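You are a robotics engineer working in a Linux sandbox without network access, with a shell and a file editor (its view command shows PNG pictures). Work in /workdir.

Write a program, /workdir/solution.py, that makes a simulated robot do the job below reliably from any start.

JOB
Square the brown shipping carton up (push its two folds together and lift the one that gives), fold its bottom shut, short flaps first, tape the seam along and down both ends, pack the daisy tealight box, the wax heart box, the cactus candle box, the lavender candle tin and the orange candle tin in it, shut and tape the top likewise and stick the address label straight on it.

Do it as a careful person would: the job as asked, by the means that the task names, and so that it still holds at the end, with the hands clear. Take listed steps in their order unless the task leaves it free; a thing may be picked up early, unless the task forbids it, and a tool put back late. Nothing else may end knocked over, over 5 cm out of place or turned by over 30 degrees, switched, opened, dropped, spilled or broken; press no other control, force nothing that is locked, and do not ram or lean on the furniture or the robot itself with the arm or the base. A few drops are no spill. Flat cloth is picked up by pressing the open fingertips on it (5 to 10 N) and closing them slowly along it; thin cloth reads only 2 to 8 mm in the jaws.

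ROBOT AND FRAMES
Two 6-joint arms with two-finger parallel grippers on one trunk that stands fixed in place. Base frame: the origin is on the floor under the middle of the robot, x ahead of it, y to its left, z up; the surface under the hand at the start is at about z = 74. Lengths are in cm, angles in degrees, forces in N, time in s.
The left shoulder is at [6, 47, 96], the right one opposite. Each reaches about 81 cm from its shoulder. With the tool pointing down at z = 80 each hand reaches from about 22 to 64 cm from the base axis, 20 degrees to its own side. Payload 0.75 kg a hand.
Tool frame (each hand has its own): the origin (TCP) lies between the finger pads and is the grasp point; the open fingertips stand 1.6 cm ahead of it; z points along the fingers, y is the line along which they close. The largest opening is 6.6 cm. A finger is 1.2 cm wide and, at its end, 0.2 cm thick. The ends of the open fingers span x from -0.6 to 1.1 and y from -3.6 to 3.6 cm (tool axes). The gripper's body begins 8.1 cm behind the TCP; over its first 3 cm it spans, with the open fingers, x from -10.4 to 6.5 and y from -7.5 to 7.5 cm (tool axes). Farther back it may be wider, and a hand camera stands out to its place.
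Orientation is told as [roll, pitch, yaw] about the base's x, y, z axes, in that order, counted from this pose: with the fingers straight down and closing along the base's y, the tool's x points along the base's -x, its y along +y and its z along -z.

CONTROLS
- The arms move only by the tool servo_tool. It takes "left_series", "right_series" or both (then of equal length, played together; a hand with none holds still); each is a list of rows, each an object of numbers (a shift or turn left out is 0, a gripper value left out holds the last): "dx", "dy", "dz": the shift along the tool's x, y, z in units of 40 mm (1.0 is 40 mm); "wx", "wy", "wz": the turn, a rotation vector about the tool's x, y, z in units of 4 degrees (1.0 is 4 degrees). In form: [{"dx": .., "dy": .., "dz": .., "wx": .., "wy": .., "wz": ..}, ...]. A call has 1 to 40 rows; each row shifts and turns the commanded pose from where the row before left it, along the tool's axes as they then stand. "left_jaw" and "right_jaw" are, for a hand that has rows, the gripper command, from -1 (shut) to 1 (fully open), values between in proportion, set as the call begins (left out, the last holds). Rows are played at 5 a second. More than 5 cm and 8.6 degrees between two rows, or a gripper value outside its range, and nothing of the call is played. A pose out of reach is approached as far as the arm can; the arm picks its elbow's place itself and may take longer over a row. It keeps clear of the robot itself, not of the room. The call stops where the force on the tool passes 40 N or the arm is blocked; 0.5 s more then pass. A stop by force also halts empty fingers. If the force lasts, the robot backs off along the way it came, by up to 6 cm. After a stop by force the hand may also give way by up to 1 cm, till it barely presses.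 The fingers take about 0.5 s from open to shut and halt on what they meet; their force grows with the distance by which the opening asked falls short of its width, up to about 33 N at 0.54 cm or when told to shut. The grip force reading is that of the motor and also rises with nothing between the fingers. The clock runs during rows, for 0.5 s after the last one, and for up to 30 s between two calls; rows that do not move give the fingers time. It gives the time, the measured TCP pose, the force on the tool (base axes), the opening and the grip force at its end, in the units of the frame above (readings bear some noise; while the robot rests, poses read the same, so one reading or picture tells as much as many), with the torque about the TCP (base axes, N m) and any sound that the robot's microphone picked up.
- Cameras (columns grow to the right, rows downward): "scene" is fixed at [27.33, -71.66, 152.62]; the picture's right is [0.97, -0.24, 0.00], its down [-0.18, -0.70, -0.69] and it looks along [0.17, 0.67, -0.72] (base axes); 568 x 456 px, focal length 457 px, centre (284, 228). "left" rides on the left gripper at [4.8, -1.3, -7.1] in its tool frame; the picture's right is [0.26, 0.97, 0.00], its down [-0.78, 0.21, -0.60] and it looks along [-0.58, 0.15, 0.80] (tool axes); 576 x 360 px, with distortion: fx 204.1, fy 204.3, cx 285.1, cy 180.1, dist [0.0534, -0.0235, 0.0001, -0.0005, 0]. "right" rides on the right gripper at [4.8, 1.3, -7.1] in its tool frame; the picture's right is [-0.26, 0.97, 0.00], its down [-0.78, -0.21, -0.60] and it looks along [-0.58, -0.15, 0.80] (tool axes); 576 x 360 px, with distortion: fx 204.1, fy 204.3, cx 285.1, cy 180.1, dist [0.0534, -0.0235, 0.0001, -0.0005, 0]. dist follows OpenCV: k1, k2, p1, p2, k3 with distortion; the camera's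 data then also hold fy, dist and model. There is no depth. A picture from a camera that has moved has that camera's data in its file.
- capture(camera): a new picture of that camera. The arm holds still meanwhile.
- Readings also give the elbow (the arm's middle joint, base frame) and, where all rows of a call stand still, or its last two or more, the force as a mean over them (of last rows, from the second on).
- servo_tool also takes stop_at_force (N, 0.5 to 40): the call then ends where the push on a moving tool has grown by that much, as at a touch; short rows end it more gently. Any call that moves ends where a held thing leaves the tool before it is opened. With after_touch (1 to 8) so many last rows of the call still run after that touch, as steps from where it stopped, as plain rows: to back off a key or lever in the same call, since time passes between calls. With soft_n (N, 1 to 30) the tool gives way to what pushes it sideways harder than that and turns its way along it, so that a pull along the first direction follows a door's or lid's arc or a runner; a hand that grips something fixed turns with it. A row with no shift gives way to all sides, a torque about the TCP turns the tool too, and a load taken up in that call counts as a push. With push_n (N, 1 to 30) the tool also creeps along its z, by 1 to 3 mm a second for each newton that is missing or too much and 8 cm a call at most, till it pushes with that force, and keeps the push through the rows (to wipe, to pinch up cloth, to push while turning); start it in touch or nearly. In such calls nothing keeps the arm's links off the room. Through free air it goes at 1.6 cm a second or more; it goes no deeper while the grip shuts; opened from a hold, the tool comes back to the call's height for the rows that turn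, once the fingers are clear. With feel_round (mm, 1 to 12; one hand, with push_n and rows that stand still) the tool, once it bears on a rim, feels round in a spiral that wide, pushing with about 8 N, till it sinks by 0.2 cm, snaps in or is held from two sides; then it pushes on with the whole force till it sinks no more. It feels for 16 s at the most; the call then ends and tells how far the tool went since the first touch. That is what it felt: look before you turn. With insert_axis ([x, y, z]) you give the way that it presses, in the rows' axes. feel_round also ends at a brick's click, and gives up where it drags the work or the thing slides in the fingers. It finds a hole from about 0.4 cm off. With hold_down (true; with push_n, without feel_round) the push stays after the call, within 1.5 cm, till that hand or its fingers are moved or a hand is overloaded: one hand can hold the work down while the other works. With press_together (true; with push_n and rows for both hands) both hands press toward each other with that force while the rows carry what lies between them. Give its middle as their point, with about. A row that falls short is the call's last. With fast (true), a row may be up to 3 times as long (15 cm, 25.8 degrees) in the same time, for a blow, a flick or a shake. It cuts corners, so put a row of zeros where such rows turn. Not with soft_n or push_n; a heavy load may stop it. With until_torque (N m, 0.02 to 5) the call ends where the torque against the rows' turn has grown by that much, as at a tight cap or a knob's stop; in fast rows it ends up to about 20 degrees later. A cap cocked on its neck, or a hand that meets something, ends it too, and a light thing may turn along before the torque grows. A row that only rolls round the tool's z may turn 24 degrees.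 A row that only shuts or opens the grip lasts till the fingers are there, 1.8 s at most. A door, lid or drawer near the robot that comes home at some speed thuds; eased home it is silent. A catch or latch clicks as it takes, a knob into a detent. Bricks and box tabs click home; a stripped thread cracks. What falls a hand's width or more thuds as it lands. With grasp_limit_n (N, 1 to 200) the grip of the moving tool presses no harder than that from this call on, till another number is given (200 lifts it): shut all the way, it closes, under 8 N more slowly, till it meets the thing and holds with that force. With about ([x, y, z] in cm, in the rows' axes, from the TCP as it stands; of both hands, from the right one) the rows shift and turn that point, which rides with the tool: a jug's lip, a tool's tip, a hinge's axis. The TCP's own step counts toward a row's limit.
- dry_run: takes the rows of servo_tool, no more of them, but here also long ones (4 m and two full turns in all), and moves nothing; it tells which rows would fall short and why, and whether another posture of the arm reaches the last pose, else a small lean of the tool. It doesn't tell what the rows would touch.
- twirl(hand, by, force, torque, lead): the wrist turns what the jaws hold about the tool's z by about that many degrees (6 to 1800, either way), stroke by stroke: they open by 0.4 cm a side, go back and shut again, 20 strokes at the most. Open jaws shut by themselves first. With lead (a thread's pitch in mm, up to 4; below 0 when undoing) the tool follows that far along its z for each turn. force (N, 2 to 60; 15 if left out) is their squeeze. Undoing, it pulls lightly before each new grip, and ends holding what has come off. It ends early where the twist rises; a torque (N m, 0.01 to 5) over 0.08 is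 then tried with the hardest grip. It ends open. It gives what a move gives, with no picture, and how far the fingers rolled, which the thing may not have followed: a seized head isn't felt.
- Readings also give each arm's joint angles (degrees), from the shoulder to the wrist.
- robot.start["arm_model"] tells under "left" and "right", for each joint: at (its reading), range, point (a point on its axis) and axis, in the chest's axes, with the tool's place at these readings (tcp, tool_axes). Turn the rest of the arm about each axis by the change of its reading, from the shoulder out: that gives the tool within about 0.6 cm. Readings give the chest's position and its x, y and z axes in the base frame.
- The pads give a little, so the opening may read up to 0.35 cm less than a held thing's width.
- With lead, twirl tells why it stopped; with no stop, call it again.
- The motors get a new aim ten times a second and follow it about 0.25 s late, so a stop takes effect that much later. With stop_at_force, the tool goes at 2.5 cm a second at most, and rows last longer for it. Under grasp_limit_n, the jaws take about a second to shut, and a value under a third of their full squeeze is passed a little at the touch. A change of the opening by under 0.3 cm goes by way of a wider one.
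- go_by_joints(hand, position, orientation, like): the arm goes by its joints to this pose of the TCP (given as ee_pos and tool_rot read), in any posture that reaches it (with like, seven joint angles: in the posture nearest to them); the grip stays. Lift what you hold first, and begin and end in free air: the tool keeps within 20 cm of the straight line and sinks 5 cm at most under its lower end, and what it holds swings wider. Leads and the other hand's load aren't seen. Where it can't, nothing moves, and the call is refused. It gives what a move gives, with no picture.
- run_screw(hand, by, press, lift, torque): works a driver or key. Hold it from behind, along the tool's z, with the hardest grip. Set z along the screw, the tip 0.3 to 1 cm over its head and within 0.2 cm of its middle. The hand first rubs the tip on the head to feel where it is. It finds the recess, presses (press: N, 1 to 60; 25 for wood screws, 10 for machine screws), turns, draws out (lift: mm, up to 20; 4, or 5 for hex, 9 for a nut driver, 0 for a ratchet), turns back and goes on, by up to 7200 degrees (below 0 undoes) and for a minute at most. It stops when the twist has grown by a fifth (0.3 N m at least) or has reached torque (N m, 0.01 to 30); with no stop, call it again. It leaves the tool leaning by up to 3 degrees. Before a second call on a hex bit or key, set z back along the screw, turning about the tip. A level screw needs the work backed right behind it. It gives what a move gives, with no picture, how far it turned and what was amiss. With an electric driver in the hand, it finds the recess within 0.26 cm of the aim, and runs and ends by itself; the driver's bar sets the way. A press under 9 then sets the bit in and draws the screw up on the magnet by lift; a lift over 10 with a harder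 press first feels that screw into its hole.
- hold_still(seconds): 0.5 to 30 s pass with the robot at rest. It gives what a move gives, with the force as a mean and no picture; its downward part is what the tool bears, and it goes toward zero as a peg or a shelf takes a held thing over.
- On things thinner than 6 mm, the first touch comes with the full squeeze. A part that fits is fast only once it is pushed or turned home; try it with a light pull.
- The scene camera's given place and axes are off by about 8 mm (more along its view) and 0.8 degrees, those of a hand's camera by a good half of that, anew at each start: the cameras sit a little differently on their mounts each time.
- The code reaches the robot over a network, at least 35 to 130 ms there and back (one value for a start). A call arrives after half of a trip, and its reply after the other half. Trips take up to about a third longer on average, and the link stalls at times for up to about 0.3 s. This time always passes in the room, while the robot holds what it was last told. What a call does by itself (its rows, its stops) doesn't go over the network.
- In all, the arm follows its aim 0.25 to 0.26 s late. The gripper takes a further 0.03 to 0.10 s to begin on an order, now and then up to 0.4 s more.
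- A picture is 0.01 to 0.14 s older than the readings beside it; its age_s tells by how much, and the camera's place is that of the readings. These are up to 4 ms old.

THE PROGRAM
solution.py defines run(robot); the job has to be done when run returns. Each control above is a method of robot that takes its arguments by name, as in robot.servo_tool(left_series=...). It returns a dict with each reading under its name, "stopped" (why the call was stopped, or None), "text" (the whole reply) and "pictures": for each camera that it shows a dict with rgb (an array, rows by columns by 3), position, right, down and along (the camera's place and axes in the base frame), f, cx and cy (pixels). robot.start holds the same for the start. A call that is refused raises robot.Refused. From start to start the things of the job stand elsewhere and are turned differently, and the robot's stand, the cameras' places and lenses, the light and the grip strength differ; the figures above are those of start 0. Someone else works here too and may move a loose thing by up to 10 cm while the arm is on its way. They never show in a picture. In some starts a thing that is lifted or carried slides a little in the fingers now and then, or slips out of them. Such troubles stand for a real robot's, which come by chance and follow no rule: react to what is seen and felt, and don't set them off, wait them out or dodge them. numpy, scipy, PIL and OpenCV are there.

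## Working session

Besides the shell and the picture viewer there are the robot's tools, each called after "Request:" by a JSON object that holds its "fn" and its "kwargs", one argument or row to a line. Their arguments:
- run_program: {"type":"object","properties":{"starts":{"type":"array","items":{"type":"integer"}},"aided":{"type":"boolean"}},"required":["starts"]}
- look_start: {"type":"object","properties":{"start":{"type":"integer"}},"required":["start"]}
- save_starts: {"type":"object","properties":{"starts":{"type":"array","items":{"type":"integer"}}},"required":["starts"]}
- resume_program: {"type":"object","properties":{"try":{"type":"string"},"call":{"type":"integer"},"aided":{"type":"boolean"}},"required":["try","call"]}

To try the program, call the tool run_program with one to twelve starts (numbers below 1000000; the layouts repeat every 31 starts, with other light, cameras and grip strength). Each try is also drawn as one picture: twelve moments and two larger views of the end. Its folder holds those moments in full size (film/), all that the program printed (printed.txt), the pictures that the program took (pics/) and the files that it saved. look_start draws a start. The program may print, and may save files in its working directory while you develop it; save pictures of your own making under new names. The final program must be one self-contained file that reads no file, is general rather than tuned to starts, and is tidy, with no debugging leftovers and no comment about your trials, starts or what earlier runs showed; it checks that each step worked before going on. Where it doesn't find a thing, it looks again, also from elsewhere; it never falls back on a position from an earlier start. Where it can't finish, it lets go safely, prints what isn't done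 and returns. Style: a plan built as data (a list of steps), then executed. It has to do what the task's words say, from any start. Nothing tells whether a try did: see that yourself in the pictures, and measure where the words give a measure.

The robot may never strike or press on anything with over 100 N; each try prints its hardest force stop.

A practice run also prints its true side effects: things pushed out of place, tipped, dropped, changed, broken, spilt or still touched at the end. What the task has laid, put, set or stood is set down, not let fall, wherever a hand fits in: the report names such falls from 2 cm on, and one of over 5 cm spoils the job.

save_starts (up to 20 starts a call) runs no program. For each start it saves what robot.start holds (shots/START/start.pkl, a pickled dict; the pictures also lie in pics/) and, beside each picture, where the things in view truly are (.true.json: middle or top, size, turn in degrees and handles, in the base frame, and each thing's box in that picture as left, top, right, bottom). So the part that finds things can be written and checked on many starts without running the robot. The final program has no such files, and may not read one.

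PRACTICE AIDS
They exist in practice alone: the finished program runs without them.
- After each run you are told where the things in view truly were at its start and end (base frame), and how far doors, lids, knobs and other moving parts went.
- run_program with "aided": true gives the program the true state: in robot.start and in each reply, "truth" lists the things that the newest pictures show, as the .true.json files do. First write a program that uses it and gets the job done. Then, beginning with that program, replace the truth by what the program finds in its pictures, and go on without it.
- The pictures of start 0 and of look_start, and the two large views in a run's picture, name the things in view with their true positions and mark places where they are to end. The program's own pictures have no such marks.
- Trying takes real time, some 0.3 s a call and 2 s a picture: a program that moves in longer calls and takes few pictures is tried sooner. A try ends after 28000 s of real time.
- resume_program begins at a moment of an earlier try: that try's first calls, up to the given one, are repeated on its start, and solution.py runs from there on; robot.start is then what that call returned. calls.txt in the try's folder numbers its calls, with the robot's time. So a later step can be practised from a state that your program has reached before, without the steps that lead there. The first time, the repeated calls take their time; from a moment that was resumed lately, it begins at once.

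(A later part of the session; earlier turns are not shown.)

```bash
cd /workdir; cat src/a_geometry.py src/b_arm.py src/c_motion.py
```

```text
"""Erect a flat shipping carton, tape its bottom, pack five goods, tape the top and stick the label on.

Lengths are in cm, angles in degrees, forces in N and torques in N m. PLAN, at the end of the file, lists the steps.
"""
import copy
import functools
import itertools
from dataclasses import dataclass, field, replace

import cv2
import numpy as np
from scipy.ndimage import map_coordinates
from scipy.spatial.distance import cdist
from scipy.spatial.transform import Rotation


class Trouble(Exception):
    """A step did not work out."""


# ---------------------------------------------------------------------------------------------------------------------
# Geometry
# ---------------------------------------------------------------------------------------------------------------------

X, Y, Z = np.eye(3)
SIDES = (1, -1)
TABLE = 74.0


def vec(*values):
    return np.array(values, float)


def unit(a):
    return a / np.linalg.norm(a, axis=-1, keepdims=True)


def sin(degrees):
    return np.sin(np.radians(degrees))


def cos(degrees):
    return np.cos(np.radians(degrees))


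def atan2(y, x):
    return np.degrees(np.arctan2(y, x))


def wrap(degrees, period=360):
    return (degrees + period / 2) % period - period / 2


def turn(axis, degrees):
    """The rotation about an axis; a stack of rotations for an array of angles."""
    x, y, z = axis / np.sqrt(axis @ axis)
    skew = np.array([[0, -z, y], [z, 0, -x], [-y, x, 0]])
    angle = np.asarray(degrees, float)[..., None, None]
    return np.eye(3) + sin(angle) * skew + (1 - cos(angle)) * (skew @ skew)


def from_rotvec(degrees):
    return Rotation.from_rotvec(np.radians(degrees)).as_matrix()


def to_rotvec(axes):
    return np.degrees(Rotation.from_matrix(axes).as_rotvec())


def angle_between(a, b):
    """The angle of the turn between two sets of axes, or stacks of them."""
    return np.degrees(np.arccos(np.clip(((a * b).sum((-1, -2)) - 1) / 2, -1, 1)))


def axes_along(z, y):
    """Axes with the given z and a y as near as can be to the given one."""
    z = unit(z)
    y = unit(y - z * (z @ y))
    return np.c_[np.cross(y, z), y, z]


class Pose:
    """A place p and axes R. Poses compose with @; called with points, a pose carries them out of its own frame."""

    def __init__(self, p=(0, 0, 0), R=np.eye(3)):
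        self.p, self.R = np.array(p, float), np.array(R, float)

    def __matmul__(self, other):
        return Pose(self(other.p), self.R @ other.R)

    def __call__(self, *points):
        return self.p + np.asarray(points[0] if len(points) == 1 else points, float) @ self.R.T

    def local(self, points):
        return (points - self.p) @ self.R

    def inverse(self):
        return Pose(-self.p @ self.R, self.R.T)

    def shifted(self, by):
        return Pose(self.p + by, self.R)

    def toward(self, other, share):
        return Pose(self.p + share * (other.p - self.p), self.R @ from_rotvec(share * to_rotvec(self.R.T @ other.R)))

    @property
    def yaw(self):
        return atan2(self.R[1, 0], self.R[0, 0])


def level(x, y, z, yaw):
    return Pose((x, y, z), turn(Z, yaw))


@dataclass(eq=False)
class Block:
    """A box-shaped obstacle."""
    pose: Pose
    half: tuple

    def distance(self, points):
        beyond = np.abs(self.pose.local(points)) - self.half
        outside = np.maximum(beyond, 0)
        inside = np.minimum(np.maximum(np.maximum(beyond[..., 0], beyond[..., 1]), beyond[..., 2]), 0)
        return np.sqrt(np.einsum("...i,...i", outside, outside)) + inside

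    def pierced(self, eye, points, until=np.inf):
        """Whether the lines of sight from an eye through points meet the block, within a share of the way to them."""
        origin, rays = self.pose.local(eye), (points - eye) @ self.pose.R + 1e-9
        middle, half = -origin / rays, np.abs(self.half / rays)
        return np.maximum((middle - half).max(-1), 0) < np.minimum((middle + half).min(-1), until)


def placed(blocks, pose):
    return [Block(pose @ block.pose, block.half) for block in blocks]


def lattice(*ticks):
    return np.stack(np.meshgrid(*ticks, indexing="ij"), -1).reshape(-1, len(ticks)).astype(float)


# ---------------------------------------------------------------------------------------------------------------------
# The arms: kinematics, hull, softness
# ---------------------------------------------------------------------------------------------------------------------

UPPER_ARM, FOREARM, HAND, ELBOW_KINK = 30.59, 30.0, 20.0, 11.3
REACH = 59.8
JOINT_LOW, JOINT_HIGH = vec(-80, -60, 20, -168, -100, -168), vec(120, 69, 172, 168, 122, 168)
STIFFNESS = vec(2.0, 2.7, 4.5, 1.3, 1.0, 0.3)  # N m per degree
FINGERTIP, WIDE, SHUT = 1.6, 6.6, 0.3
POINTING_DOWN = np.diag([-1.0, 1.0, -1.0])


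def fingertip_at(point, axes, x=0.25, y=0.0):
    """The tool pose that puts a place on the line of the fingertips at a point."""
    return Pose(point - axes @ vec(x, y, FINGERTIP), axes)


class Arm:
    """One arm. Joint angles and poses are true ones: readings plus the errors that calibration has found."""

    def __init__(self, name):
        self.name = name
        self.sign = 1 if name == "right" else -1
        self.zero_error = np.zeros(6)
        self.base_error = np.zeros(3)
        self.q = np.zeros(6)          # where the joints are meant to be
        self.give = np.zeros(6)       # how far beyond that they are commanded, in order to press
        self.rubbing = np.zeros(6)    # which way each joint's friction is loaded, from -1 to 1
        self.command = Pose()         # the pose that the robot was last told, in its own reckoning
        self.opening = WIDE
        self.load = np.zeros((0, 4))  # balls (x, y, z, radius) that cover the held thing, in the tool frame

    @property
    def shoulder(self):
        return vec(6, -47 * self.sign, 96) + self.base_error

    def links(self, q):
        """Elbow, wrist and tool axes for joint angles, or for a stack of them."""
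        waist = turn(Z, self.sign * q[..., 0])
        elbow = self.shoulder + UPPER_ARM * (waist @ turn(Y, q[..., 1] + ELBOW_KINK))[..., 2]
        forearm = waist @ turn(Y, q[..., 1] + q[..., 2])
        tool = forearm @ turn(Z, self.sign * q[..., 3]) @ turn(Y, q[..., 4]) @ turn(Z, self.sign * q[..., 5])
        return elbow, elbow + FOREARM * forearm[..., 2], tool

    def pose_at(self, q):
        _, wrist, tool = self.links(q)
        return Pose(wrist + HAND * tool[:, 2], tool)

    @property
    def pose(self):
        return self.pose_at(self.q)

    def solve(self, p, R):
        """Joint angles, with the wrist bent downward, and the shoulder-to-wrist distance for stacks of tool poses."""
        wrist = p - HAND * R[..., 2] - self.shoulder
        stretch = np.linalg.norm(wrist, axis=-1)
        heading = atan2(wrist[..., 1], wrist[..., 0])
        bend = np.degrees(np.arccos(np.clip(
            (stretch ** 2 - UPPER_ARM ** 2 - FOREARM ** 2) / (2 * UPPER_ARM * FOREARM), -1, 1)))
        lean = (atan2(np.hypot(wrist[..., 0], wrist[..., 1]), wrist[..., 2])
                - atan2(FOREARM * sin(bend), UPPER_ARM + FOREARM * cos(bend)))
        rest = np.swapaxes(turn(Z, heading) @ turn(Y, lean + bend), -1, -2) @ R
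        return np.stack([self.sign * heading, lean - ELBOW_KINK, bend + ELBOW_KINK,
                         self.sign * atan2(rest[..., 1, 2], rest[..., 0, 2]),
                         np.degrees(np.arccos(np.clip(rest[..., 2, 2], -1, 1))),
                         self.sign * atan2(rest[..., 2, 1], -rest[..., 2, 0])], -1), stretch

    def joints_for(self, pose, like=None):
        """Joint angles for a pose; with like, in that one of the wrist's two postures which is nearer to these."""
        q, stretch = self.solve(pose.p, pose.R)
        if like is not None:
            flipped = vec(*q[:3], wrap(q[3] + 180), -q[4], wrap(q[5] + 180))
            q = min(q, flipped, key=lambda option: np.abs(option - like).sum())
        if stretch > REACH or (q < JOINT_LOW).any() or (q > JOINT_HIGH).any():
            raise Trouble(f"the {self.name} arm does not reach {pose.p.round(1)} (joints {q.round()})")
        return q

    @staticmethod
    def comfort(q, stretch):
        """How far postures are from the arm's limits and from a straight wrist, on the scale of a clearance."""
        wrist_limit = np.where(np.abs(q[..., 5]) > 125, 100, 120)
        return np.min([(REACH - 0.3 - stretch) * 0.7, (68 - q[..., 1]) / 3, (155 - q[..., 2]) / 6,
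                       (150 - np.abs(q[..., 3])) / 8, (q[..., 4] - 10) / 8, (wrist_limit - q[..., 4]) / 5,
                       (165 - np.abs(q[..., 5])) / 8], 0)

    def give_for(self, q, force, moment):
        """How far beyond q the joints must be commanded for the tool to exert a force and a moment."""
        _, wrist, tool = self.links(q + np.r_[np.zeros((1, 6)), np.eye(6) * 0.01])
        places = (wrist + HAND * tool[..., 2]) / 100
        work = (places[1:] - places[0]) @ force + np.radians(to_rotvec(tool[1:] @ tool[0].T)) @ moment
        return work / np.radians(0.01) / STIFFNESS

    def softness(self, q):
        """By how much the joints sag under the arm's weight, and by how much they stick."""
        elbow, wrist, tool = self.links(q)
        outward = turn(Z, self.sign * q[0])[:, 0]
        weight = (0.079 * (elbow - self.shoulder) + 0.113 * (wrist - self.shoulder) + 0.74 * tool[:, 2]) @ outward
        return vec(0, 0.17 * weight, -0.1, 0, 0.15, 0), vec(0.15, 0.68 + 0.11 * abs(weight), 0.6, 0.3, 0.35, 0.3)

    def command_for(self, q):
        """The pose to tell the robot so that the joints come to rest at q."""
        sag, friction = self.softness(q)
        return self.pose_at(q - self.zero_error - sag + friction * self.rubbing).shifted(-self.base_error)

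    def hand_balls(self, opening):
        """Balls (x, y, z, radius) that cover the hand, in the tool frame."""
        finger = [(0.25, 0.2, 0.9, 0.7), (0.2, 0.5, -1.3, 1.0), (0.1, 0.9, -3.5, 1.5), (-1.2, 1.3, -6, 1.5),
                  (1.2, 1.3, -6, 1.5)]
        fingers = [(x, side * (opening / 2 + y), z, radius) for x, y, z, radius in finger for side in SIDES]
        rail = [(x, y, -9.3, 1.7) for x in (-2, 2) for y in (-6, -3, 0, 3, 6)]
        bracket = [(x, y, z, 1.8) for x, z in ((-8, -12.2), (-10.2, -11.3)) for y in (-1.2, 1.2)]
        rest = [(-5, 0, -12.3, 2.4), (4.9, 1.3 * self.sign, -8.4, 1.8), (0, 0, -13, 3.2), (0, 0, -17, 3.4),
                (0, 0, -20, 3.6)]
        return np.array(fingers + rail + bracket + rest)

    def hull(self, q, balls):
        """Centres and radii of balls that cover the hand and the arm, for a stack of joint angles."""
        elbow, wrist, tool = self.links(q)
        hand = wrist[:, None] + (balls[:, :3] + HAND * Z) @ np.swapaxes(tool, 1, 2)
        shares = np.linspace(0, 1, 7)[1:, None]
        forearm = wrist[:, None] + (elbow - wrist)[:, None] * shares
        return np.concatenate([hand, forearm], 1), np.r_[balls[:, 3], 3, 3, 3, 3.5, 4, 5]


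# ---------------------------------------------------------------------------------------------------------------------
# Moving
# ---------------------------------------------------------------------------------------------------------------------

ROWS_PER_SECOND, ROWS_PER_CALL = 5, 40
AMPLE = 1.5  # a gap beyond which more room is of no further use
ATTITUDES = np.array([turn(Z, heading) @ turn(Y, lean) @ turn(Z, roll - heading) @ POINTING_DOWN
                      for lean in range(0, 91, 6)
                      for heading in np.linspace(0, 360, max(1, int(40 * sin(lean))), endpoint=False)
                      for roll in range(0, 360, 15)])


@dataclass
class Press:
    """A waypoint at which the tool is to exert a force and a moment."""
    pose: Pose
    force: np.ndarray = field(default_factory=lambda: np.zeros(3))
    moment: np.ndarray = field(default_factory=lambda: np.zeros(3))


def gap_to(obstacles, centres, radii):
    """The least gap, as far as it matters, between balls and obstacles, for each set of centres."""
    gap = np.full(centres.shape[:-1], 12.0)
    low, high = centres.reshape(-1, 3).min(0), centres.reshape(-1, 3).max(0)
    for block in obstacles:
        extent = np.abs(block.pose.R) @ block.half + 9
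        if (block.pose.p + extent > low).all() and (block.pose.p - extent < high).all():
            gap = np.minimum(gap, block.distance(centres))
    return (gap - radii).min(-1)


def touching(point, normal, axes, opening=0.0):
    """The tool's place, or a stack of places, at which the foremost corner of its fingertips meets a surface."""
    proud = 0.6 * np.abs(axes[..., 0] @ normal) + (opening / 2 + 0.2) * np.abs(axes[..., 1] @ normal)
    return point + proud[..., None] * normal - axes @ vec(0.25, 0, FINGERTIP)


def touch(point, normal, axes, force=0.0):
    """The waypoint at which the fingertips push square on a surface."""
    return Press(Pose(touching(point, normal, axes), axes), -force * normal)


def astride(line, normal, leans=range(-75, 76, 5)):
    """The attitudes that put both fingertips on a line in a surface."""
    return np.array([turn(line, lean) @ axes_along(-normal, side * line) for side in SIDES for lean in leans])


@dataclass
class Stage:
    """A moment of a stroke: the tool poses that would serve, what is in the way, and a cost for each pose."""
    places: np.ndarray
    attitudes: np.ndarray
    obstacles: list
    cost: np.ndarray = 0.0


def choose_attitudes(arm, stages, opening):
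    """One attitude for each stage, with room for the hand, easy postures and little turning; and the least ease."""
    balls = arm.hand_balls(opening)
    balls[:, 3] -= np.clip(1.5 + 0.2 * balls[:, 2], 0, 2) + (balls[:, 2] > 0)
    trail = []
    for stage in stages:
        q, stretch = arm.solve(stage.places, stage.attitudes)
        ease = np.minimum(arm.comfort(q, stretch), AMPLE)
        near = np.flatnonzero(ease > ease.max() - 3)
        q, cost = q[near], np.broadcast_to(stage.cost, len(ease))[near]
        ease = np.minimum(ease[near], gap_to(stage.obstacles, *arm.hull(q, balls)))
        cost = cost + (AMPLE - ease) * (1 + AMPLE - ease) + np.abs(q[:, [3, 5]]).sum(1) / 2000
        kept = np.flatnonzero(cost < cost.min() + 6)
        kept = kept[np.argsort(cost[kept])[:1200]]
        q, ease, cost, attitudes, before = q[kept], ease[kept], cost[kept], stage.attitudes[near[kept]], None
        if trail:
            last_q, _, last_cost, last_attitudes, _ = trail[-1]
            total = (last_cost + 5 * cdist(attitudes.reshape(-1, 9), last_attitudes.reshape(-1, 9), "sqeuclidean")
                     + np.maximum(cdist(q, last_q, "chebyshev") - 50, 0) / 4)
            before, cost = total.argmin(1), cost + total.min(1)
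        trail.append((q, ease, cost, attitudes, before))
    index, chosen, least = np.argmin(trail[-1][2]), [], AMPLE
    for _, ease, _, attitudes, before in reversed(trail):
        chosen.insert(0, attitudes[index])
        least = min(least, ease[index])
        index = None if before is None else before[index]
    return chosen, least


def attitude_at(value, keys, attitudes):
    """The attitude at a value between rising keys."""
    mark = np.interp(value, keys, np.arange(len(keys)))
    return Pose(R=attitudes[int(mark)]).toward(Pose(R=attitudes[int(np.ceil(mark))]), mark % 1).R


class Body:
    """Both arms and the link to the robot."""

    def __init__(self, robot):
        self.robot = robot
        self.reading = robot.start
        self.heard = ""
        self.left, self.right = self.arms = Arm("left"), Arm("right")
        for arm in self.arms:
            arm.q = self.joints(arm)
            droop = arm.q[[1, 2, 4]].sum() - 180
            arm.command = Pose(arm.pose_at(arm.q - droop * vec(0, 0.78, 0.22, 0, 0, 0)).p, POINTING_DOWN)

    def other(self, arm):
        return self.left if arm is self.right else self.right

    def joints(self, arm):
        return np.delete(self.reading[f"{arm.name}_joint angles"], 2) + arm.zero_error

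    def tool(self, arm):
        """Where the tool truly is."""
        return arm.pose_at(self.joints(arm))

    def width(self, arm):
        return self.reading[f"{arm.name}_grip_width"]

    def play(self, tracks, jaws=None, **options):
        """Send each arm along its track, a list of (joint angles, give) with one entry a row."""
        commands = {}
        for arm, track in tracks.items():
            commands[arm] = [arm.command]
            for q, give in track:
                arm.rubbing = np.clip(arm.rubbing + (q - arm.q) / 0.25, -1, 1)
                arm.q, arm.give = q, give
                commands[arm].append(arm.command_for(q + give))
            arm.command = commands[arm][-1]
        steps = {arm: [a.inverse() @ b for a, b in zip(poses, poses[1:])] for arm, poses in commands.items()}
        rows = {arm: [] for arm in tracks}
        for together in zip(*steps.values()):
            parts = 1 + int(max(max(np.linalg.norm(s.p) / 4.9, angle_between(s.R, np.eye(3)) / 8.4) for s in together))
            for arm, step in zip(steps, together):
                poses = [Pose().toward(step, part / parts) for part in range(parts + 1)]
                for a, b in zip(poses, poses[1:]):
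                    row = np.r_[a.local(b.p), to_rotvec(a.R.T @ b.R)] / 4
                    rows[arm].append(dict(zip(("dx", "dy", "dz", "wx", "wy", "wz"), row.tolist())))
        for arm, opening in (jaws or {}).items():
            arm.opening = opening
            options[f"{arm.name}_jaw"] = float(np.clip(2 * opening / WIDE - 1, -1, 1))
        self.heard = ""
        for begin in range(0, max(map(len, rows.values())), ROWS_PER_CALL):
            series = {f"{arm.name}_series": row[begin:begin + ROWS_PER_CALL] for arm, row in rows.items()}
            self.reading = self.robot.servo_tool(**series, **options)
            text = self.reading["text"]
            self.heard += " ".join(line for line in text.split("\n") if line.startswith("heard"))
            if self.reading["stopped"] or "out of reach" in text:
                missed = max(np.linalg.norm(self.lag(arm)) for arm in tracks)
                for arm in tracks:
                    arm.q, arm.give = self.joints(arm), np.zeros(6)
                    arm.rubbing = np.divide(*arm.softness(arm.q)) * bool(self.reading["stopped"])
                    arm.command = arm.command_for(arm.q)
                if self.reading["stopped"] or missed > 1.5:
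                    raise Trouble(f"a move ended early: {self.reading['stopped'] or 'out of reach'}")
                return

    def anchor(self, arm, drift=0.3):
        """Take the arm, which must hang free, to be meant where it is.

        Of the way by which it has missed its aim, a share is put down to drift of the command, the rest to friction.
        """
        q = self.joints(arm)
        arm.rubbing = np.clip(arm.rubbing + (1 - drift) * (arm.q + arm.give - q) / arm.softness(q)[1], -1.4, 1.4)
        arm.q, arm.give = q, np.zeros(6)
        arm.command = arm.command_for(q)

    def stroke(self, paths, speed=5.0, turn_rate=30.0, dwell=0.0, **options):
        """Move tools in step along straight lines through waypoints, each a Pose or a Press, and dwell at the last."""
        tracks = {arm: [(arm.q, arm.give)] for arm in paths}
        for waypoints in zip(*paths.values()):
            goals = [goal if isinstance(goal, Press) else Press(goal) for goal in waypoints]
            starts = [arm.pose_at(tracks[arm][-1][0]) for arm in paths]
            seconds = max(max(np.linalg.norm(goal.pose.p - start.p) / speed,
                              angle_between(goal.pose.R, start.R) / turn_rate) for goal, start in zip(goals, starts))
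            ends = [arm.give_for(arm.joints_for(goal.pose, tracks[arm][-1][0]), goal.force, goal.moment)
                    for arm, goal in zip(paths, goals)]
            seconds = max(seconds, *(np.abs(end - tracks[arm][-1][1]).max() / 3 for arm, end in zip(paths, ends)))
            shares = np.linspace(0, 1, 2 + int(seconds * ROWS_PER_SECOND))[1:]
            for arm, start, goal, end in zip(paths, starts, goals, ends):
                give = tracks[arm][-1][1]
                for share in shares:
                    q = arm.joints_for(start.toward(goal.pose, share), tracks[arm][-1][0])
                    tracks[arm].append((q, give + share * (end - give)))
        rest = round(dwell * ROWS_PER_SECOND)
        self.play({arm: track[1:] + track[-1:] * rest for arm, track in tracks.items()}, **options)

    def move(self, arm, *waypoints, **options):
        self.stroke({arm: waypoints}, **options)

    def together(self, *moments, **options):
        """Move both tools through moments, each a waypoint for either arm."""
        self.stroke({arm: [moment[arm] for moment in moments] for arm in self.arms}, **options)

    def settle(self, arm, pose, tolerance=0.2, **options):
        """Move to a pose in free air, and make up for what the soft joints leave over."""
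        for _ in range(3):
            self.move(arm, pose, **options)
            self.anchor(arm, 0.8)
            if np.linalg.norm(arm.pose.p - pose.p) < tolerance:
                break

    def lag(self, arm):
        """How far the tool is from where it is meant to be."""
        return self.tool(arm).p - arm.pose.p

    def wait(self, seconds):
        self.reading = self.robot.hold_still(seconds=seconds)

    def set_jaws(self, arm, opening, seconds=0.4, **options):
        self.play({arm: [(arm.q, arm.give)] * round(seconds * ROWS_PER_SECOND)}, {arm: opening}, **options)

    def clearance(self, arm, q, obstacles, opening):
        """The least gap around the arm and its load, the other arm included, for a stack of joint angles."""
        other = self.other(arm)
        centres, radii = arm.hull(q, np.r_[arm.hand_balls(opening), arm.load])
        (theirs,), their_radii = other.hull(other.q[None], np.r_[other.hand_balls(other.opening), other.load])
        apart = (cdist(centres.reshape(-1, 3), theirs) - their_radii).min(1).reshape(centres.shape[:2])
        return np.minimum(gap_to(obstacles, centres, radii), (apart - radii).min(1))

    def ease(self, arm, places, attitudes, obstacles, opening):
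        """For a stack of tool poses, the lesser of comfort and clearance, and the joint angles."""
        q, stretch = arm.solve(places, attitudes)
        ease = arm.comfort(q, stretch)
        usable = ease > 0
        if usable.any():
            ease[usable] = np.minimum(ease[usable], self.clearance(arm, q[usable], obstacles, opening))
        return ease, q

    def route(self, arm, goal, obstacles, opening, room=2.5):
        """Joint angles to pass on the way to goal, found by jiggling two via points until the way is clear."""
        weights = vec(1, 1, 0.8, 0.35, 0.35, 0.25)
        at_start, at_goal = self.clearance(arm, np.array([arm.q, goal]), obstacles, opening)

        def judge(vias):
            nodes = np.array([arm.q, *vias, goal])
            marks = np.r_[0, np.cumsum(np.linalg.norm(np.diff(nodes, axis=0) * weights, axis=1))]
            along = np.linspace(0, marks[-1], int(marks[-1] / 2) + 3)
            q = np.array([np.interp(along, marks, joint) for joint in nodes.T]).T
            needed = np.minimum(room, np.minimum(at_start + 0.15 * along, at_goal + 0.15 * along[::-1]) - 0.1)
            lack = np.maximum(needed - self.clearance(arm, q, obstacles, opening), 0)
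            return marks[-1] + 40 * lack.max() + 3 * lack.sum(), (lack - 0.6 * np.maximum(needed, 0.8)).max(), lack.max()

        chance = np.random.default_rng(0)
        straight = np.array([arm.q + (goal - arm.q) * share for share in (0.25, 0.75)])
        for raised in (0, 15, 30, 45):
            best = straight - raised * vec(0, 1, 0.3, 0, 0, 0)
            verdict = judge(best)
            for attempt in range(400):
                if verdict[2] == 0 and (attempt == 0 or attempt > 100):
                    break
                jiggle = chance.normal(size=(chance.choice([1, 2]), 6)) * chance.choice([2, 5, 12]) / weights ** 0.7
                vias = np.clip(best + jiggle * (chance.random((2, 1)) < 0.75),
                               (-60, -45, 38, -160, 12, -165), (100, 66, 165, 160, 110, 165))
                if (rival := judge(vias)) < verdict:
                    best, verdict = vias, rival
            if verdict[1] <= 0:
                return [*best, goal]
        raise Trouble(f"no clear way for the {arm.name} arm")

    def travel(self, arm, goal, obstacles, opening=None, speed=18.0):
        """Go through free air to a pose or to joint angles."""
        goal = arm.joints_for(goal) if isinstance(goal, Pose) else goal
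        nodes = [arm.q, *self.route(arm, goal, obstacles, arm.opening if opening is None else opening)]
        fine = np.concatenate([np.linspace(a, b, 30) for a, b in zip(nodes, nodes[1:])])
        _, wrist, tool = arm.links(fine)
        seconds = np.max([np.linalg.norm(np.diff(wrist + HAND * tool[..., 2], axis=0), axis=1) / speed,
                          angle_between(tool[1:], tool[:-1]) / 38, np.abs(np.diff(fine, axis=0)).max(1) / 60], 0)
        rows = np.r_[0, np.cumsum(seconds)] * ROWS_PER_SECOND
        pace = np.r_[0.35, 0.7, np.ones(int(rows[-1])), 0.75, 0.5, 0.3, 0.15]
        times = np.cumsum(pace) / pace.sum() * rows[-1]
        track = np.array([np.interp(times, rows, joint) for joint in fine.T]).T
        self.play({arm: [(q, np.zeros(6)) for q in track]}, None if opening is None else {arm: opening})
        self.anchor(arm, 0.2)
```

```bash
cd /workdir; cat src/d_things.py src/f_job.py
```

```text
# ---------------------------------------------------------------------------------------------------------------------
# The things of the job
# ---------------------------------------------------------------------------------------------------------------------

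CARD, FLAP = 0.35, 8.5
HALF_LENGTH, HALF_WIDTH = 12.0, 8.5  # inside the carton
SHORT_HINGE, LONG_HINGE = 4.7, 5.05  # half the heights of the walls
END, TOP = HALF_LENGTH + CARD, LONG_HINGE + CARD / 2
STRAIGHT, CLOSED = (0, 0, 0, 0), (90, 90, 90, 90)
SET = 0.6  # creases spring back to this share of the farthest that they have been bent
TABLE_TOP = Block(Pose((0, 0, TABLE - 50)), (200, 200, 50))
PLATFORM = Block(Pose((0, 0, 70)), (20, 70, 13.3))


@dataclass(frozen=True)
class Tint:
    """A colour: its hues, and the saturations at which it begins, is full and ends.

    Like all paints, it gives for each pixel of a view how much of that pixel it covers.
    """
    hues: tuple
    faintest: float
    full: float
    deepest: float = 1.1

    def __call__(self, view):
        fits = (((view.hue - self.hues[0]) % 360 < self.hues[1] - self.hues[0])
                & (view.saturation < self.deepest) & (view.value > 0.2))
        return fits * np.clip((view.saturation - self.faintest) / (self.full - self.faintest), 0, 1)


@dataclass(frozen=True)
class Filled:
    """A paint together with the print and labels that it surrounds."""
    paint: object

    def __call__(self, view):
        share = np.float32(self.paint(view))
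        patches = np.uint8(cv2.GaussianBlur(share, (0, 0), 0.8) > 0.55)
        groups = cv2.connectedComponents(cv2.dilate(patches, np.ones((9, 9))))[1][patches > 0]
        pixels = np.int32(np.argwhere(patches)[:, ::-1])
        for group in np.flatnonzero(np.bincount(groups) > 20):
            cv2.fillConvexPoly(share, cv2.convexHull(pixels[groups == group]), 1)
        return share


def slate(view):
    return view.bluish * np.clip((0.7 - view.value) / 0.3, 0, 1) * (view.saturation < 0.3)


def paper(view):
    share = np.clip((view.value - 0.45) / 0.4, 0, 1) * np.clip((0.3 - view.saturation) / 0.2, 0, 1)
    return cv2.morphologyEx(share, cv2.MORPH_CLOSE, np.ones((5, 5)))


CARD_BROWN = Tint((28.5, 42), 0.12, 0.31, 0.58)
TAPE_BROWN = Tint((18, 40), 0.52, 0.62)
GUN_RED = Tint((-14, 14), 0.19, 0.5)


def cuboid(length, width, height, middle=(0, 0, 0)):
    return [Block(Pose(middle), (length / 2, width / 2, height / 2))]


def drum(radius, height, middle=(0, 0, 0)):
    half = (radius * cos(7), radius * sin(15), height / 2)
    return [Block(level(*middle, yaw), half) for yaw in range(0, 180, 30)]


@dataclass(eq=False)
class Thing:
    """A rigid thing: its painted parts and its bulk in its own frame, the yaws it may have, and where it is."""
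    name: str
    parts: list
    bulk: list
    height: float
    yaws: range
    pose: Pose = None

    def blocks(self):
        return placed(self.bulk, self.pose) if self.pose else []


def box(name, size, paint):
    yaws = range(0, 90 if size[0] == size[1] else 180, 15)
    return Thing(name, [(cuboid(*size), Filled(paint))], cuboid(*size), size[2] / 2, yaws)


def tin(name, paint):
    return Thing(name, [(drum(2.5, 3.8), Filled(paint))], drum(2.7, 3.8), 1.9, range(1))


def goods():
    return [box("daisy tealight box", (9, 4.6, 2.4), Tint((43, 66), 0.12, 0.33)),
            box("wax heart box", (7.5, 5, 2.6), Tint((-48, -14), 0.08, 0.22)),
            box("cactus candle box", (5.2, 5.2, 4), Tint((95, 150), 0.09, 0.26)),
            tin("lavender candle tin", Tint((248, 290), 0.1, 0.27)),
            tin("orange candle tin", Tint((15, 38), 0.47, 0.55))]


def tape_gun():
    """Lying, with x along the handle toward the head and the origin in the middle of the handle."""
    parts = [(cuboid(12.5, 1.8, 3.1, (0.6, 0, 0.2)), GUN_RED), (drum(3.55, 0.2, (13.05, 2.7, 2.75)), GUN_RED)]
    bulk = cuboid(14, 2.2, 4, (1, 0, 0)) + cuboid(11, 11, 5.8, (13.2, 2.55, 0)) + cuboid(8, 5, 5.8, (21, -2.2, 0))
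    return Thing("tape gun", parts, bulk, 2.9, range(-60, 61, 6))


def label_feeder():
    """With the origin in the middle of the label, whose end at -x stands free."""
    body = cuboid(10.7, 11.8, 7.4, (3, 0, -3.8))
    parts = [(body, Filled(slate)), (cuboid(11.4, 7.6, 0.02), paper)]
    return Thing("label feeder", parts, body + cuboid(11.4, 7.6, 0.1), 7.5, range(-60, 61, 10))


@dataclass(eq=False)
class Carton:
    """The carton. Its x runs along the long walls, and its z along the tube toward the end that is being worked on.

    Flaps are listed in the order of their walls: +x, -x, +y, -y. Their angles count inward from straight.
    """
    pose: Pose
    skew: float = 0.0
    upper: tuple = STRAIGHT
    lower: tuple = STRAIGHT
    taped: bool = False

    @property
    def standing(self):
        return self.pose.R[2, 2] > 0.5

    @property
    def flat(self):
        return self.skew > 80

    def wall(self, index):
        """The frame of a wall, with x outward and z along the tube."""
        side = SIDES[index % 2]
        if index < 2:
            inner = level(side * HALF_LENGTH, 0, 0, 90 - 90 * side - self.skew)
        else:
            inner = level(side * HALF_WIDTH * sin(self.skew), side * HALF_WIDTH * cos(self.skew), 0, 90 * side)
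        return self.pose @ Pose(inner(CARD / 2, 0, 0), inner.R)

    def flap(self, index, end=1):
        """The frame of a flap, at the middle of its crease, with x outward and z toward its free edge."""
        hinge = Pose((0, 0, end * (SHORT_HINGE if index < 2 else LONG_HINGE)), turn(X, 90 - 90 * end))
        return self.wall(index) @ hinge @ Pose(R=turn(Y, -(self.upper if end > 0 else self.lower)[index]))

    def blocks(self):
        widths, heights = (8.5, 8.5, 12, 12), (SHORT_HINGE, SHORT_HINGE, LONG_HINGE, LONG_HINGE)
        walls = [Block(self.wall(i), (CARD / 2, widths[i], heights[i])) for i in range(4)]
        return walls + [Block(self.flap(i, end) @ Pose((0, 0, FLAP / 2)), (CARD / 2, widths[i] - CARD, FLAP / 2))
                        for end in SIDES for i in range(4)]

    def at(self, pose, **changes):
        return replace(self, pose=pose, **changes)

    def released(self):
        """The same carton once no hand holds its long flaps down."""
        return self if self.taped else replace(self, upper=(*self.upper[:2], *np.minimum(self.upper[2:], SET * 90)))

    def bottom(self):
        return min(panel.pose.p[2] - np.abs(panel.pose.R[2]) @ panel.half for panel in self.blocks())

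    def resting(self, gap=0.0):
        """The same carton raised or lowered so that it is a gap above the table."""
        return self.at(self.pose.shifted((TABLE + gap - self.bottom()) * Z))


# ---------------------------------------------------------------------------------------------------------------------
# What the robot knows of the job, and how it keeps that up to date
# ---------------------------------------------------------------------------------------------------------------------

FREE_DEPTH = 39.0  # of the table, in front of the leaflet and the supplies
REST_POSTURES = lattice(range(0, 81, 10), (-28,), (112,), (0,), (70,), (0,))


class Job:
    def __init__(self, robot):
        self.body = Body(robot)
        self.left, self.right = self.body.arms
        self.scene = Eye("scene")
        self.eyes = {arm: Eye(arm.name, arm) for arm in self.body.arms}
        self.lookout = vec(*robot.start["pictures"]["scene"]["position"])
        self.edge = find_table_edge(View(self.scene, robot.start["pictures"]["scene"], robot.start))
        self.carton = None
        self.gun, self.feeder, self.goods = tape_gun(), label_feeder(), goods()
        self.held = {}   # for each hand, the thing that it holds
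        self.homes = {}  # for each thing that has been picked up, the tool's way down to where it was
        self.packed = []
        self.unexplored = []  # where the things that have not been found yet may stand
        self.calibrated = False

    def obstacles(self, *without):
        leaflet = Pose((self.edge + FREE_DEPTH, -17, TABLE), turn(Y, 30)) @ Pose((10, 0, 20))
        fixtures = [TABLE_TOP, PLATFORM, Block(leaflet, (10, 28, 22)),
                    Block(Pose((self.edge + FREE_DEPTH + 14, -85, TABLE)), (15, 21, 22)),
                    Block(Pose((50, -95, TABLE)), (30, 22, 6)), *self.unexplored]
        without = (None, *without, *self.held.values())
        things = [thing for thing in (self.carton, *self.standing()) if thing not in without]
        return [block for block in fixtures if block not in without] + [b for thing in things for b in thing.blocks()]

    def table_spots(self):
        return lattice(np.arange(self.edge + 1, self.edge + FREE_DEPTH + 14, 1.4), np.arange(-70, 36, 1.4), (TABLE,))

    def look(self, *arms, scene=True):
        eyes = [self.scene] * scene + [self.eyes[arm] for arm in arms]
        return [View(eye, self.body.robot.capture(camera=eye.name)["pictures"][eye.name], self.body.reading)
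                for eye in eyes]

    def shadow(self, arm, q, target):
        """For a stack of joint angles, the share of a target's surroundings that the arm hides from the scene camera."""
        centres, radii = arm.hull(q, arm.hand_balls(WIDE))
        rays = unit(target + lattice(*[(-12, 0, 12)] * 2, (-4, 8)) - self.lookout)
        offsets = centres - self.lookout
        aside = (offsets ** 2).sum(-1, keepdims=True) - (offsets @ rays.T) ** 2
        return (aside < (radii[:, None] + 1) ** 2).any(1).mean(1)

    def rest(self, *arms):
        """Fold arms away, out of the scene camera's sight of the work."""
        for arm in arms:
            cost = self.shadow(arm, REST_POSTURES, vec(self.edge + 18, -12, TABLE + 4)) + REST_POSTURES[:, 0] / 1000
            if np.abs(REST_POSTURES[cost.argmin()] - arm.q).max() > 5:
                self.body.travel(arm, REST_POSTURES[cost.argmin()], self.obstacles())

    def outlooks(self, arm, target, distance):
        """Joint angles, and tool attitudes, from which the hand's camera sees a target past its fingers."""
        attitudes = ATTITUDES[ATTITUDES[:, 2, 2] < -0.45][::3]
        q, stretch = arm.solve(target - attitudes @ vec(0.28 * (10 - distance), 0, distance), attitudes)
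        kept = np.flatnonzero(arm.comfort(q, stretch) > 1)
        if len(kept):
            kept = kept[self.body.clearance(arm, q[kept], self.obstacles(), WIDE) > 4]
        return q[kept], attitudes[kept]

    def face(self, arm, target, distance=20, swerve=0, side=Z):
        """Turn a hand's camera on a target: from a side of it, and about swerve degrees off the present direction."""
        for farther in (0, 6, 14, 25):
            q, attitudes = self.outlooks(arm, target, distance + farther)
            if len(q):
                cost = (np.abs(angle_between(attitudes, arm.pose.R) - swerve) / 200 + attitudes[..., 2] @ side
                        + np.abs(q - arm.q).max(1) / 600 + self.shadow(arm, q, target))
                self.body.travel(arm, q[cost.argmin()], self.obstacles())
                if arm.opening != WIDE and not len(arm.load):
                    self.body.set_jaws(arm, WIDE)
                return

    def standing(self):
        return [thing for thing in (self.gun, self.feeder, *self.goods) if thing.pose]

    def screened(self, views, thing):
        """The views, knowing that the other things may hide this one."""
        screens = [block for other in (self.carton, *self.standing()) if other is not thing for block in other.blocks()]
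        return [view.past(screens) for view in views]

    def is_gone(self, thing, views):
        """Whether one of the views shows that a thing is not where it is thought to be."""
        blocks, paint = thing.parts[0]
        return any(view.votes(paint, thing.pose(core_of(blocks))).mean() < -0.6 for view in self.screened(views, thing))

    def confirm(self, thing, arm):
        """A last look with a hand that is about to take a thing."""
        if self.is_gone(thing, self.look(arm, scene=False)):
            raise Trouble(f"the {thing.name} has been moved")

    def find(self, thing, views):
        """Bring the pose of a thing up to date; where the views do not show it, look again from elsewhere."""
        last = thing.pose
        spots = self.table_spots() + thing.height * Z
        spots = spots[gap_to(self.obstacles(TABLE_TOP, thing, *self.unexplored), spots[:, None], 0) > 0.5]
        sweep = [last.p] * 2 if last else []
        sweep += [vec(self.edge + ahead, y, TABLE) for y in ((-55, -30) if thing is self.gun else (15, -10))
                  for ahead in (12, 30)]
        for attempt, target in enumerate([*sweep, None]):
            near = np.linalg.norm(spots - last.p, axis=1) < 14 if last and attempt < 2 else slice(None)
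            if pose := find_thing(self.screened(views, thing), thing, spots[near]):
                thing.pose = pose
                return
            if target is not None:
                arm = self.left if target[1] > -5 and thing is not self.gun else self.right
                self.face(arm, target, swerve=50)
                views = self.look(arm)
        raise Trouble(f"the {thing.name} is not to be seen")

    def survey_carton(self):
        """Step back from the carton and measure it with all cameras."""
        for swerve in (0, 50, 50):
            for arm in self.body.arms:
                self.face(arm, self.carton.pose(-4 * arm.sign, 0, 0), 26, swerve)
            views = self.look(*self.body.arms)
            if carton := find_carton(views, self.carton):
                self.carton = carton
                return views
        raise Trouble("the carton is not to be seen in the shape that it should have")

    def confirm_carton(self):
        """A last look, with the hands about to touch, to see that the carton is still in its place."""
        views = self.look(*self.body.arms)
        carton = find_carton(views, self.carton)
        if carton and (np.linalg.norm(carton.pose.p - self.carton.pose.p) > 1.2
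                       or angle_between(carton.pose.R, self.carton.pose.R) > 5):
            self.carton = carton
            raise Trouble("the carton has been moved")


def spot_flat_carton(job):
    """Find the flat carton, its bottom flaps toward the robot, with the scene camera."""
    flat = Carton(Pose(R=turn(X, -90)), skew=88)
    views = job.look()
    spots = job.table_spots()[::2] + (flat.resting().pose.p[2] - TABLE) * Z
    rough = search(views, [(flat.blocks(), CARD_BROWN)], spots, range(48, 133, 6))
    job.carton, matched = calibrate([job.scene], views, flat.at(rough @ flat.pose))
    if matched < 0.6:
        raise Trouble("the flat carton is not to be seen")
    return views


def learn_arms(job):
    """Picture the flat carton from many sides with each hand, and learn from that where hands and cameras truly are."""
    job.rest(job.right, job.left)
    views, seen_at = spot_flat_carton(job), job.carton.pose
    job.unexplored = [Block(level(*seen_at(side * 57, 0, 0)[:2], TABLE, seen_at.yaw), (40, 60, 7.6)) for side in SIDES]
    for arm in job.body.arms:
        options = [job.outlooks(arm, seen_at(along, 0, 0), distance) for along in (-8, 8) for distance in (15, 24)]
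        q, attitudes = (np.concatenate(column) for column in zip(*options))
        chosen = [np.abs(q[:, 5]).argmin()]
        while len(chosen) < 7:
            chosen.append(np.min([angle_between(attitudes, attitudes[index]) + 0.3 * np.abs(q - q[index])[:, :5].sum(1)
                                  for index in chosen], 0).argmax())
        while chosen:
            chosen.sort(key=lambda index: np.abs(q[index] - arm.q).max())
            job.body.travel(arm, q[chosen.pop(0)], job.obstacles(), WIDE)
            views += job.look(arm, scene=False)
        job.rest(arm)
    spot_flat_carton(job)
    if np.linalg.norm(job.carton.pose(12, 0, 0) - seen_at(12, 0, 0)) > 0.6:
        raise Trouble("the carton has been moved")
    job.carton, matched = calibrate([job.scene, *job.eyes.values()], views, job.carton)
    job.edge = find_table_edge(views[0])
    for arm in job.body.arms:
        job.body.anchor(arm)
    log('   cal', round(matched, 2), job.edge, *(np.r_[a.zero_error, a.base_error].round(1) for a in job.body.arms))
    if matched < 0.75:
        raise Trouble("the pictures of the carton do not agree")
    job.calibrated = True


def survey_table(job):
    """Find the tape gun, the label feeder and the goods."""
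    job.face(job.right, vec(job.edge + 20, -52, TABLE))
    job.find(job.gun, job.look(job.right))
    job.rest(job.right)
    views = job.look()
    for ahead in (14, 30):
        job.face(job.left, vec(job.edge + ahead, 14, TABLE), 22, swerve=40)
        views += job.look(job.left, scene=False)
    for thing in (job.feeder, *job.goods):
        if thing not in job.packed:
            job.find(thing, views)
    job.unexplored = []
```

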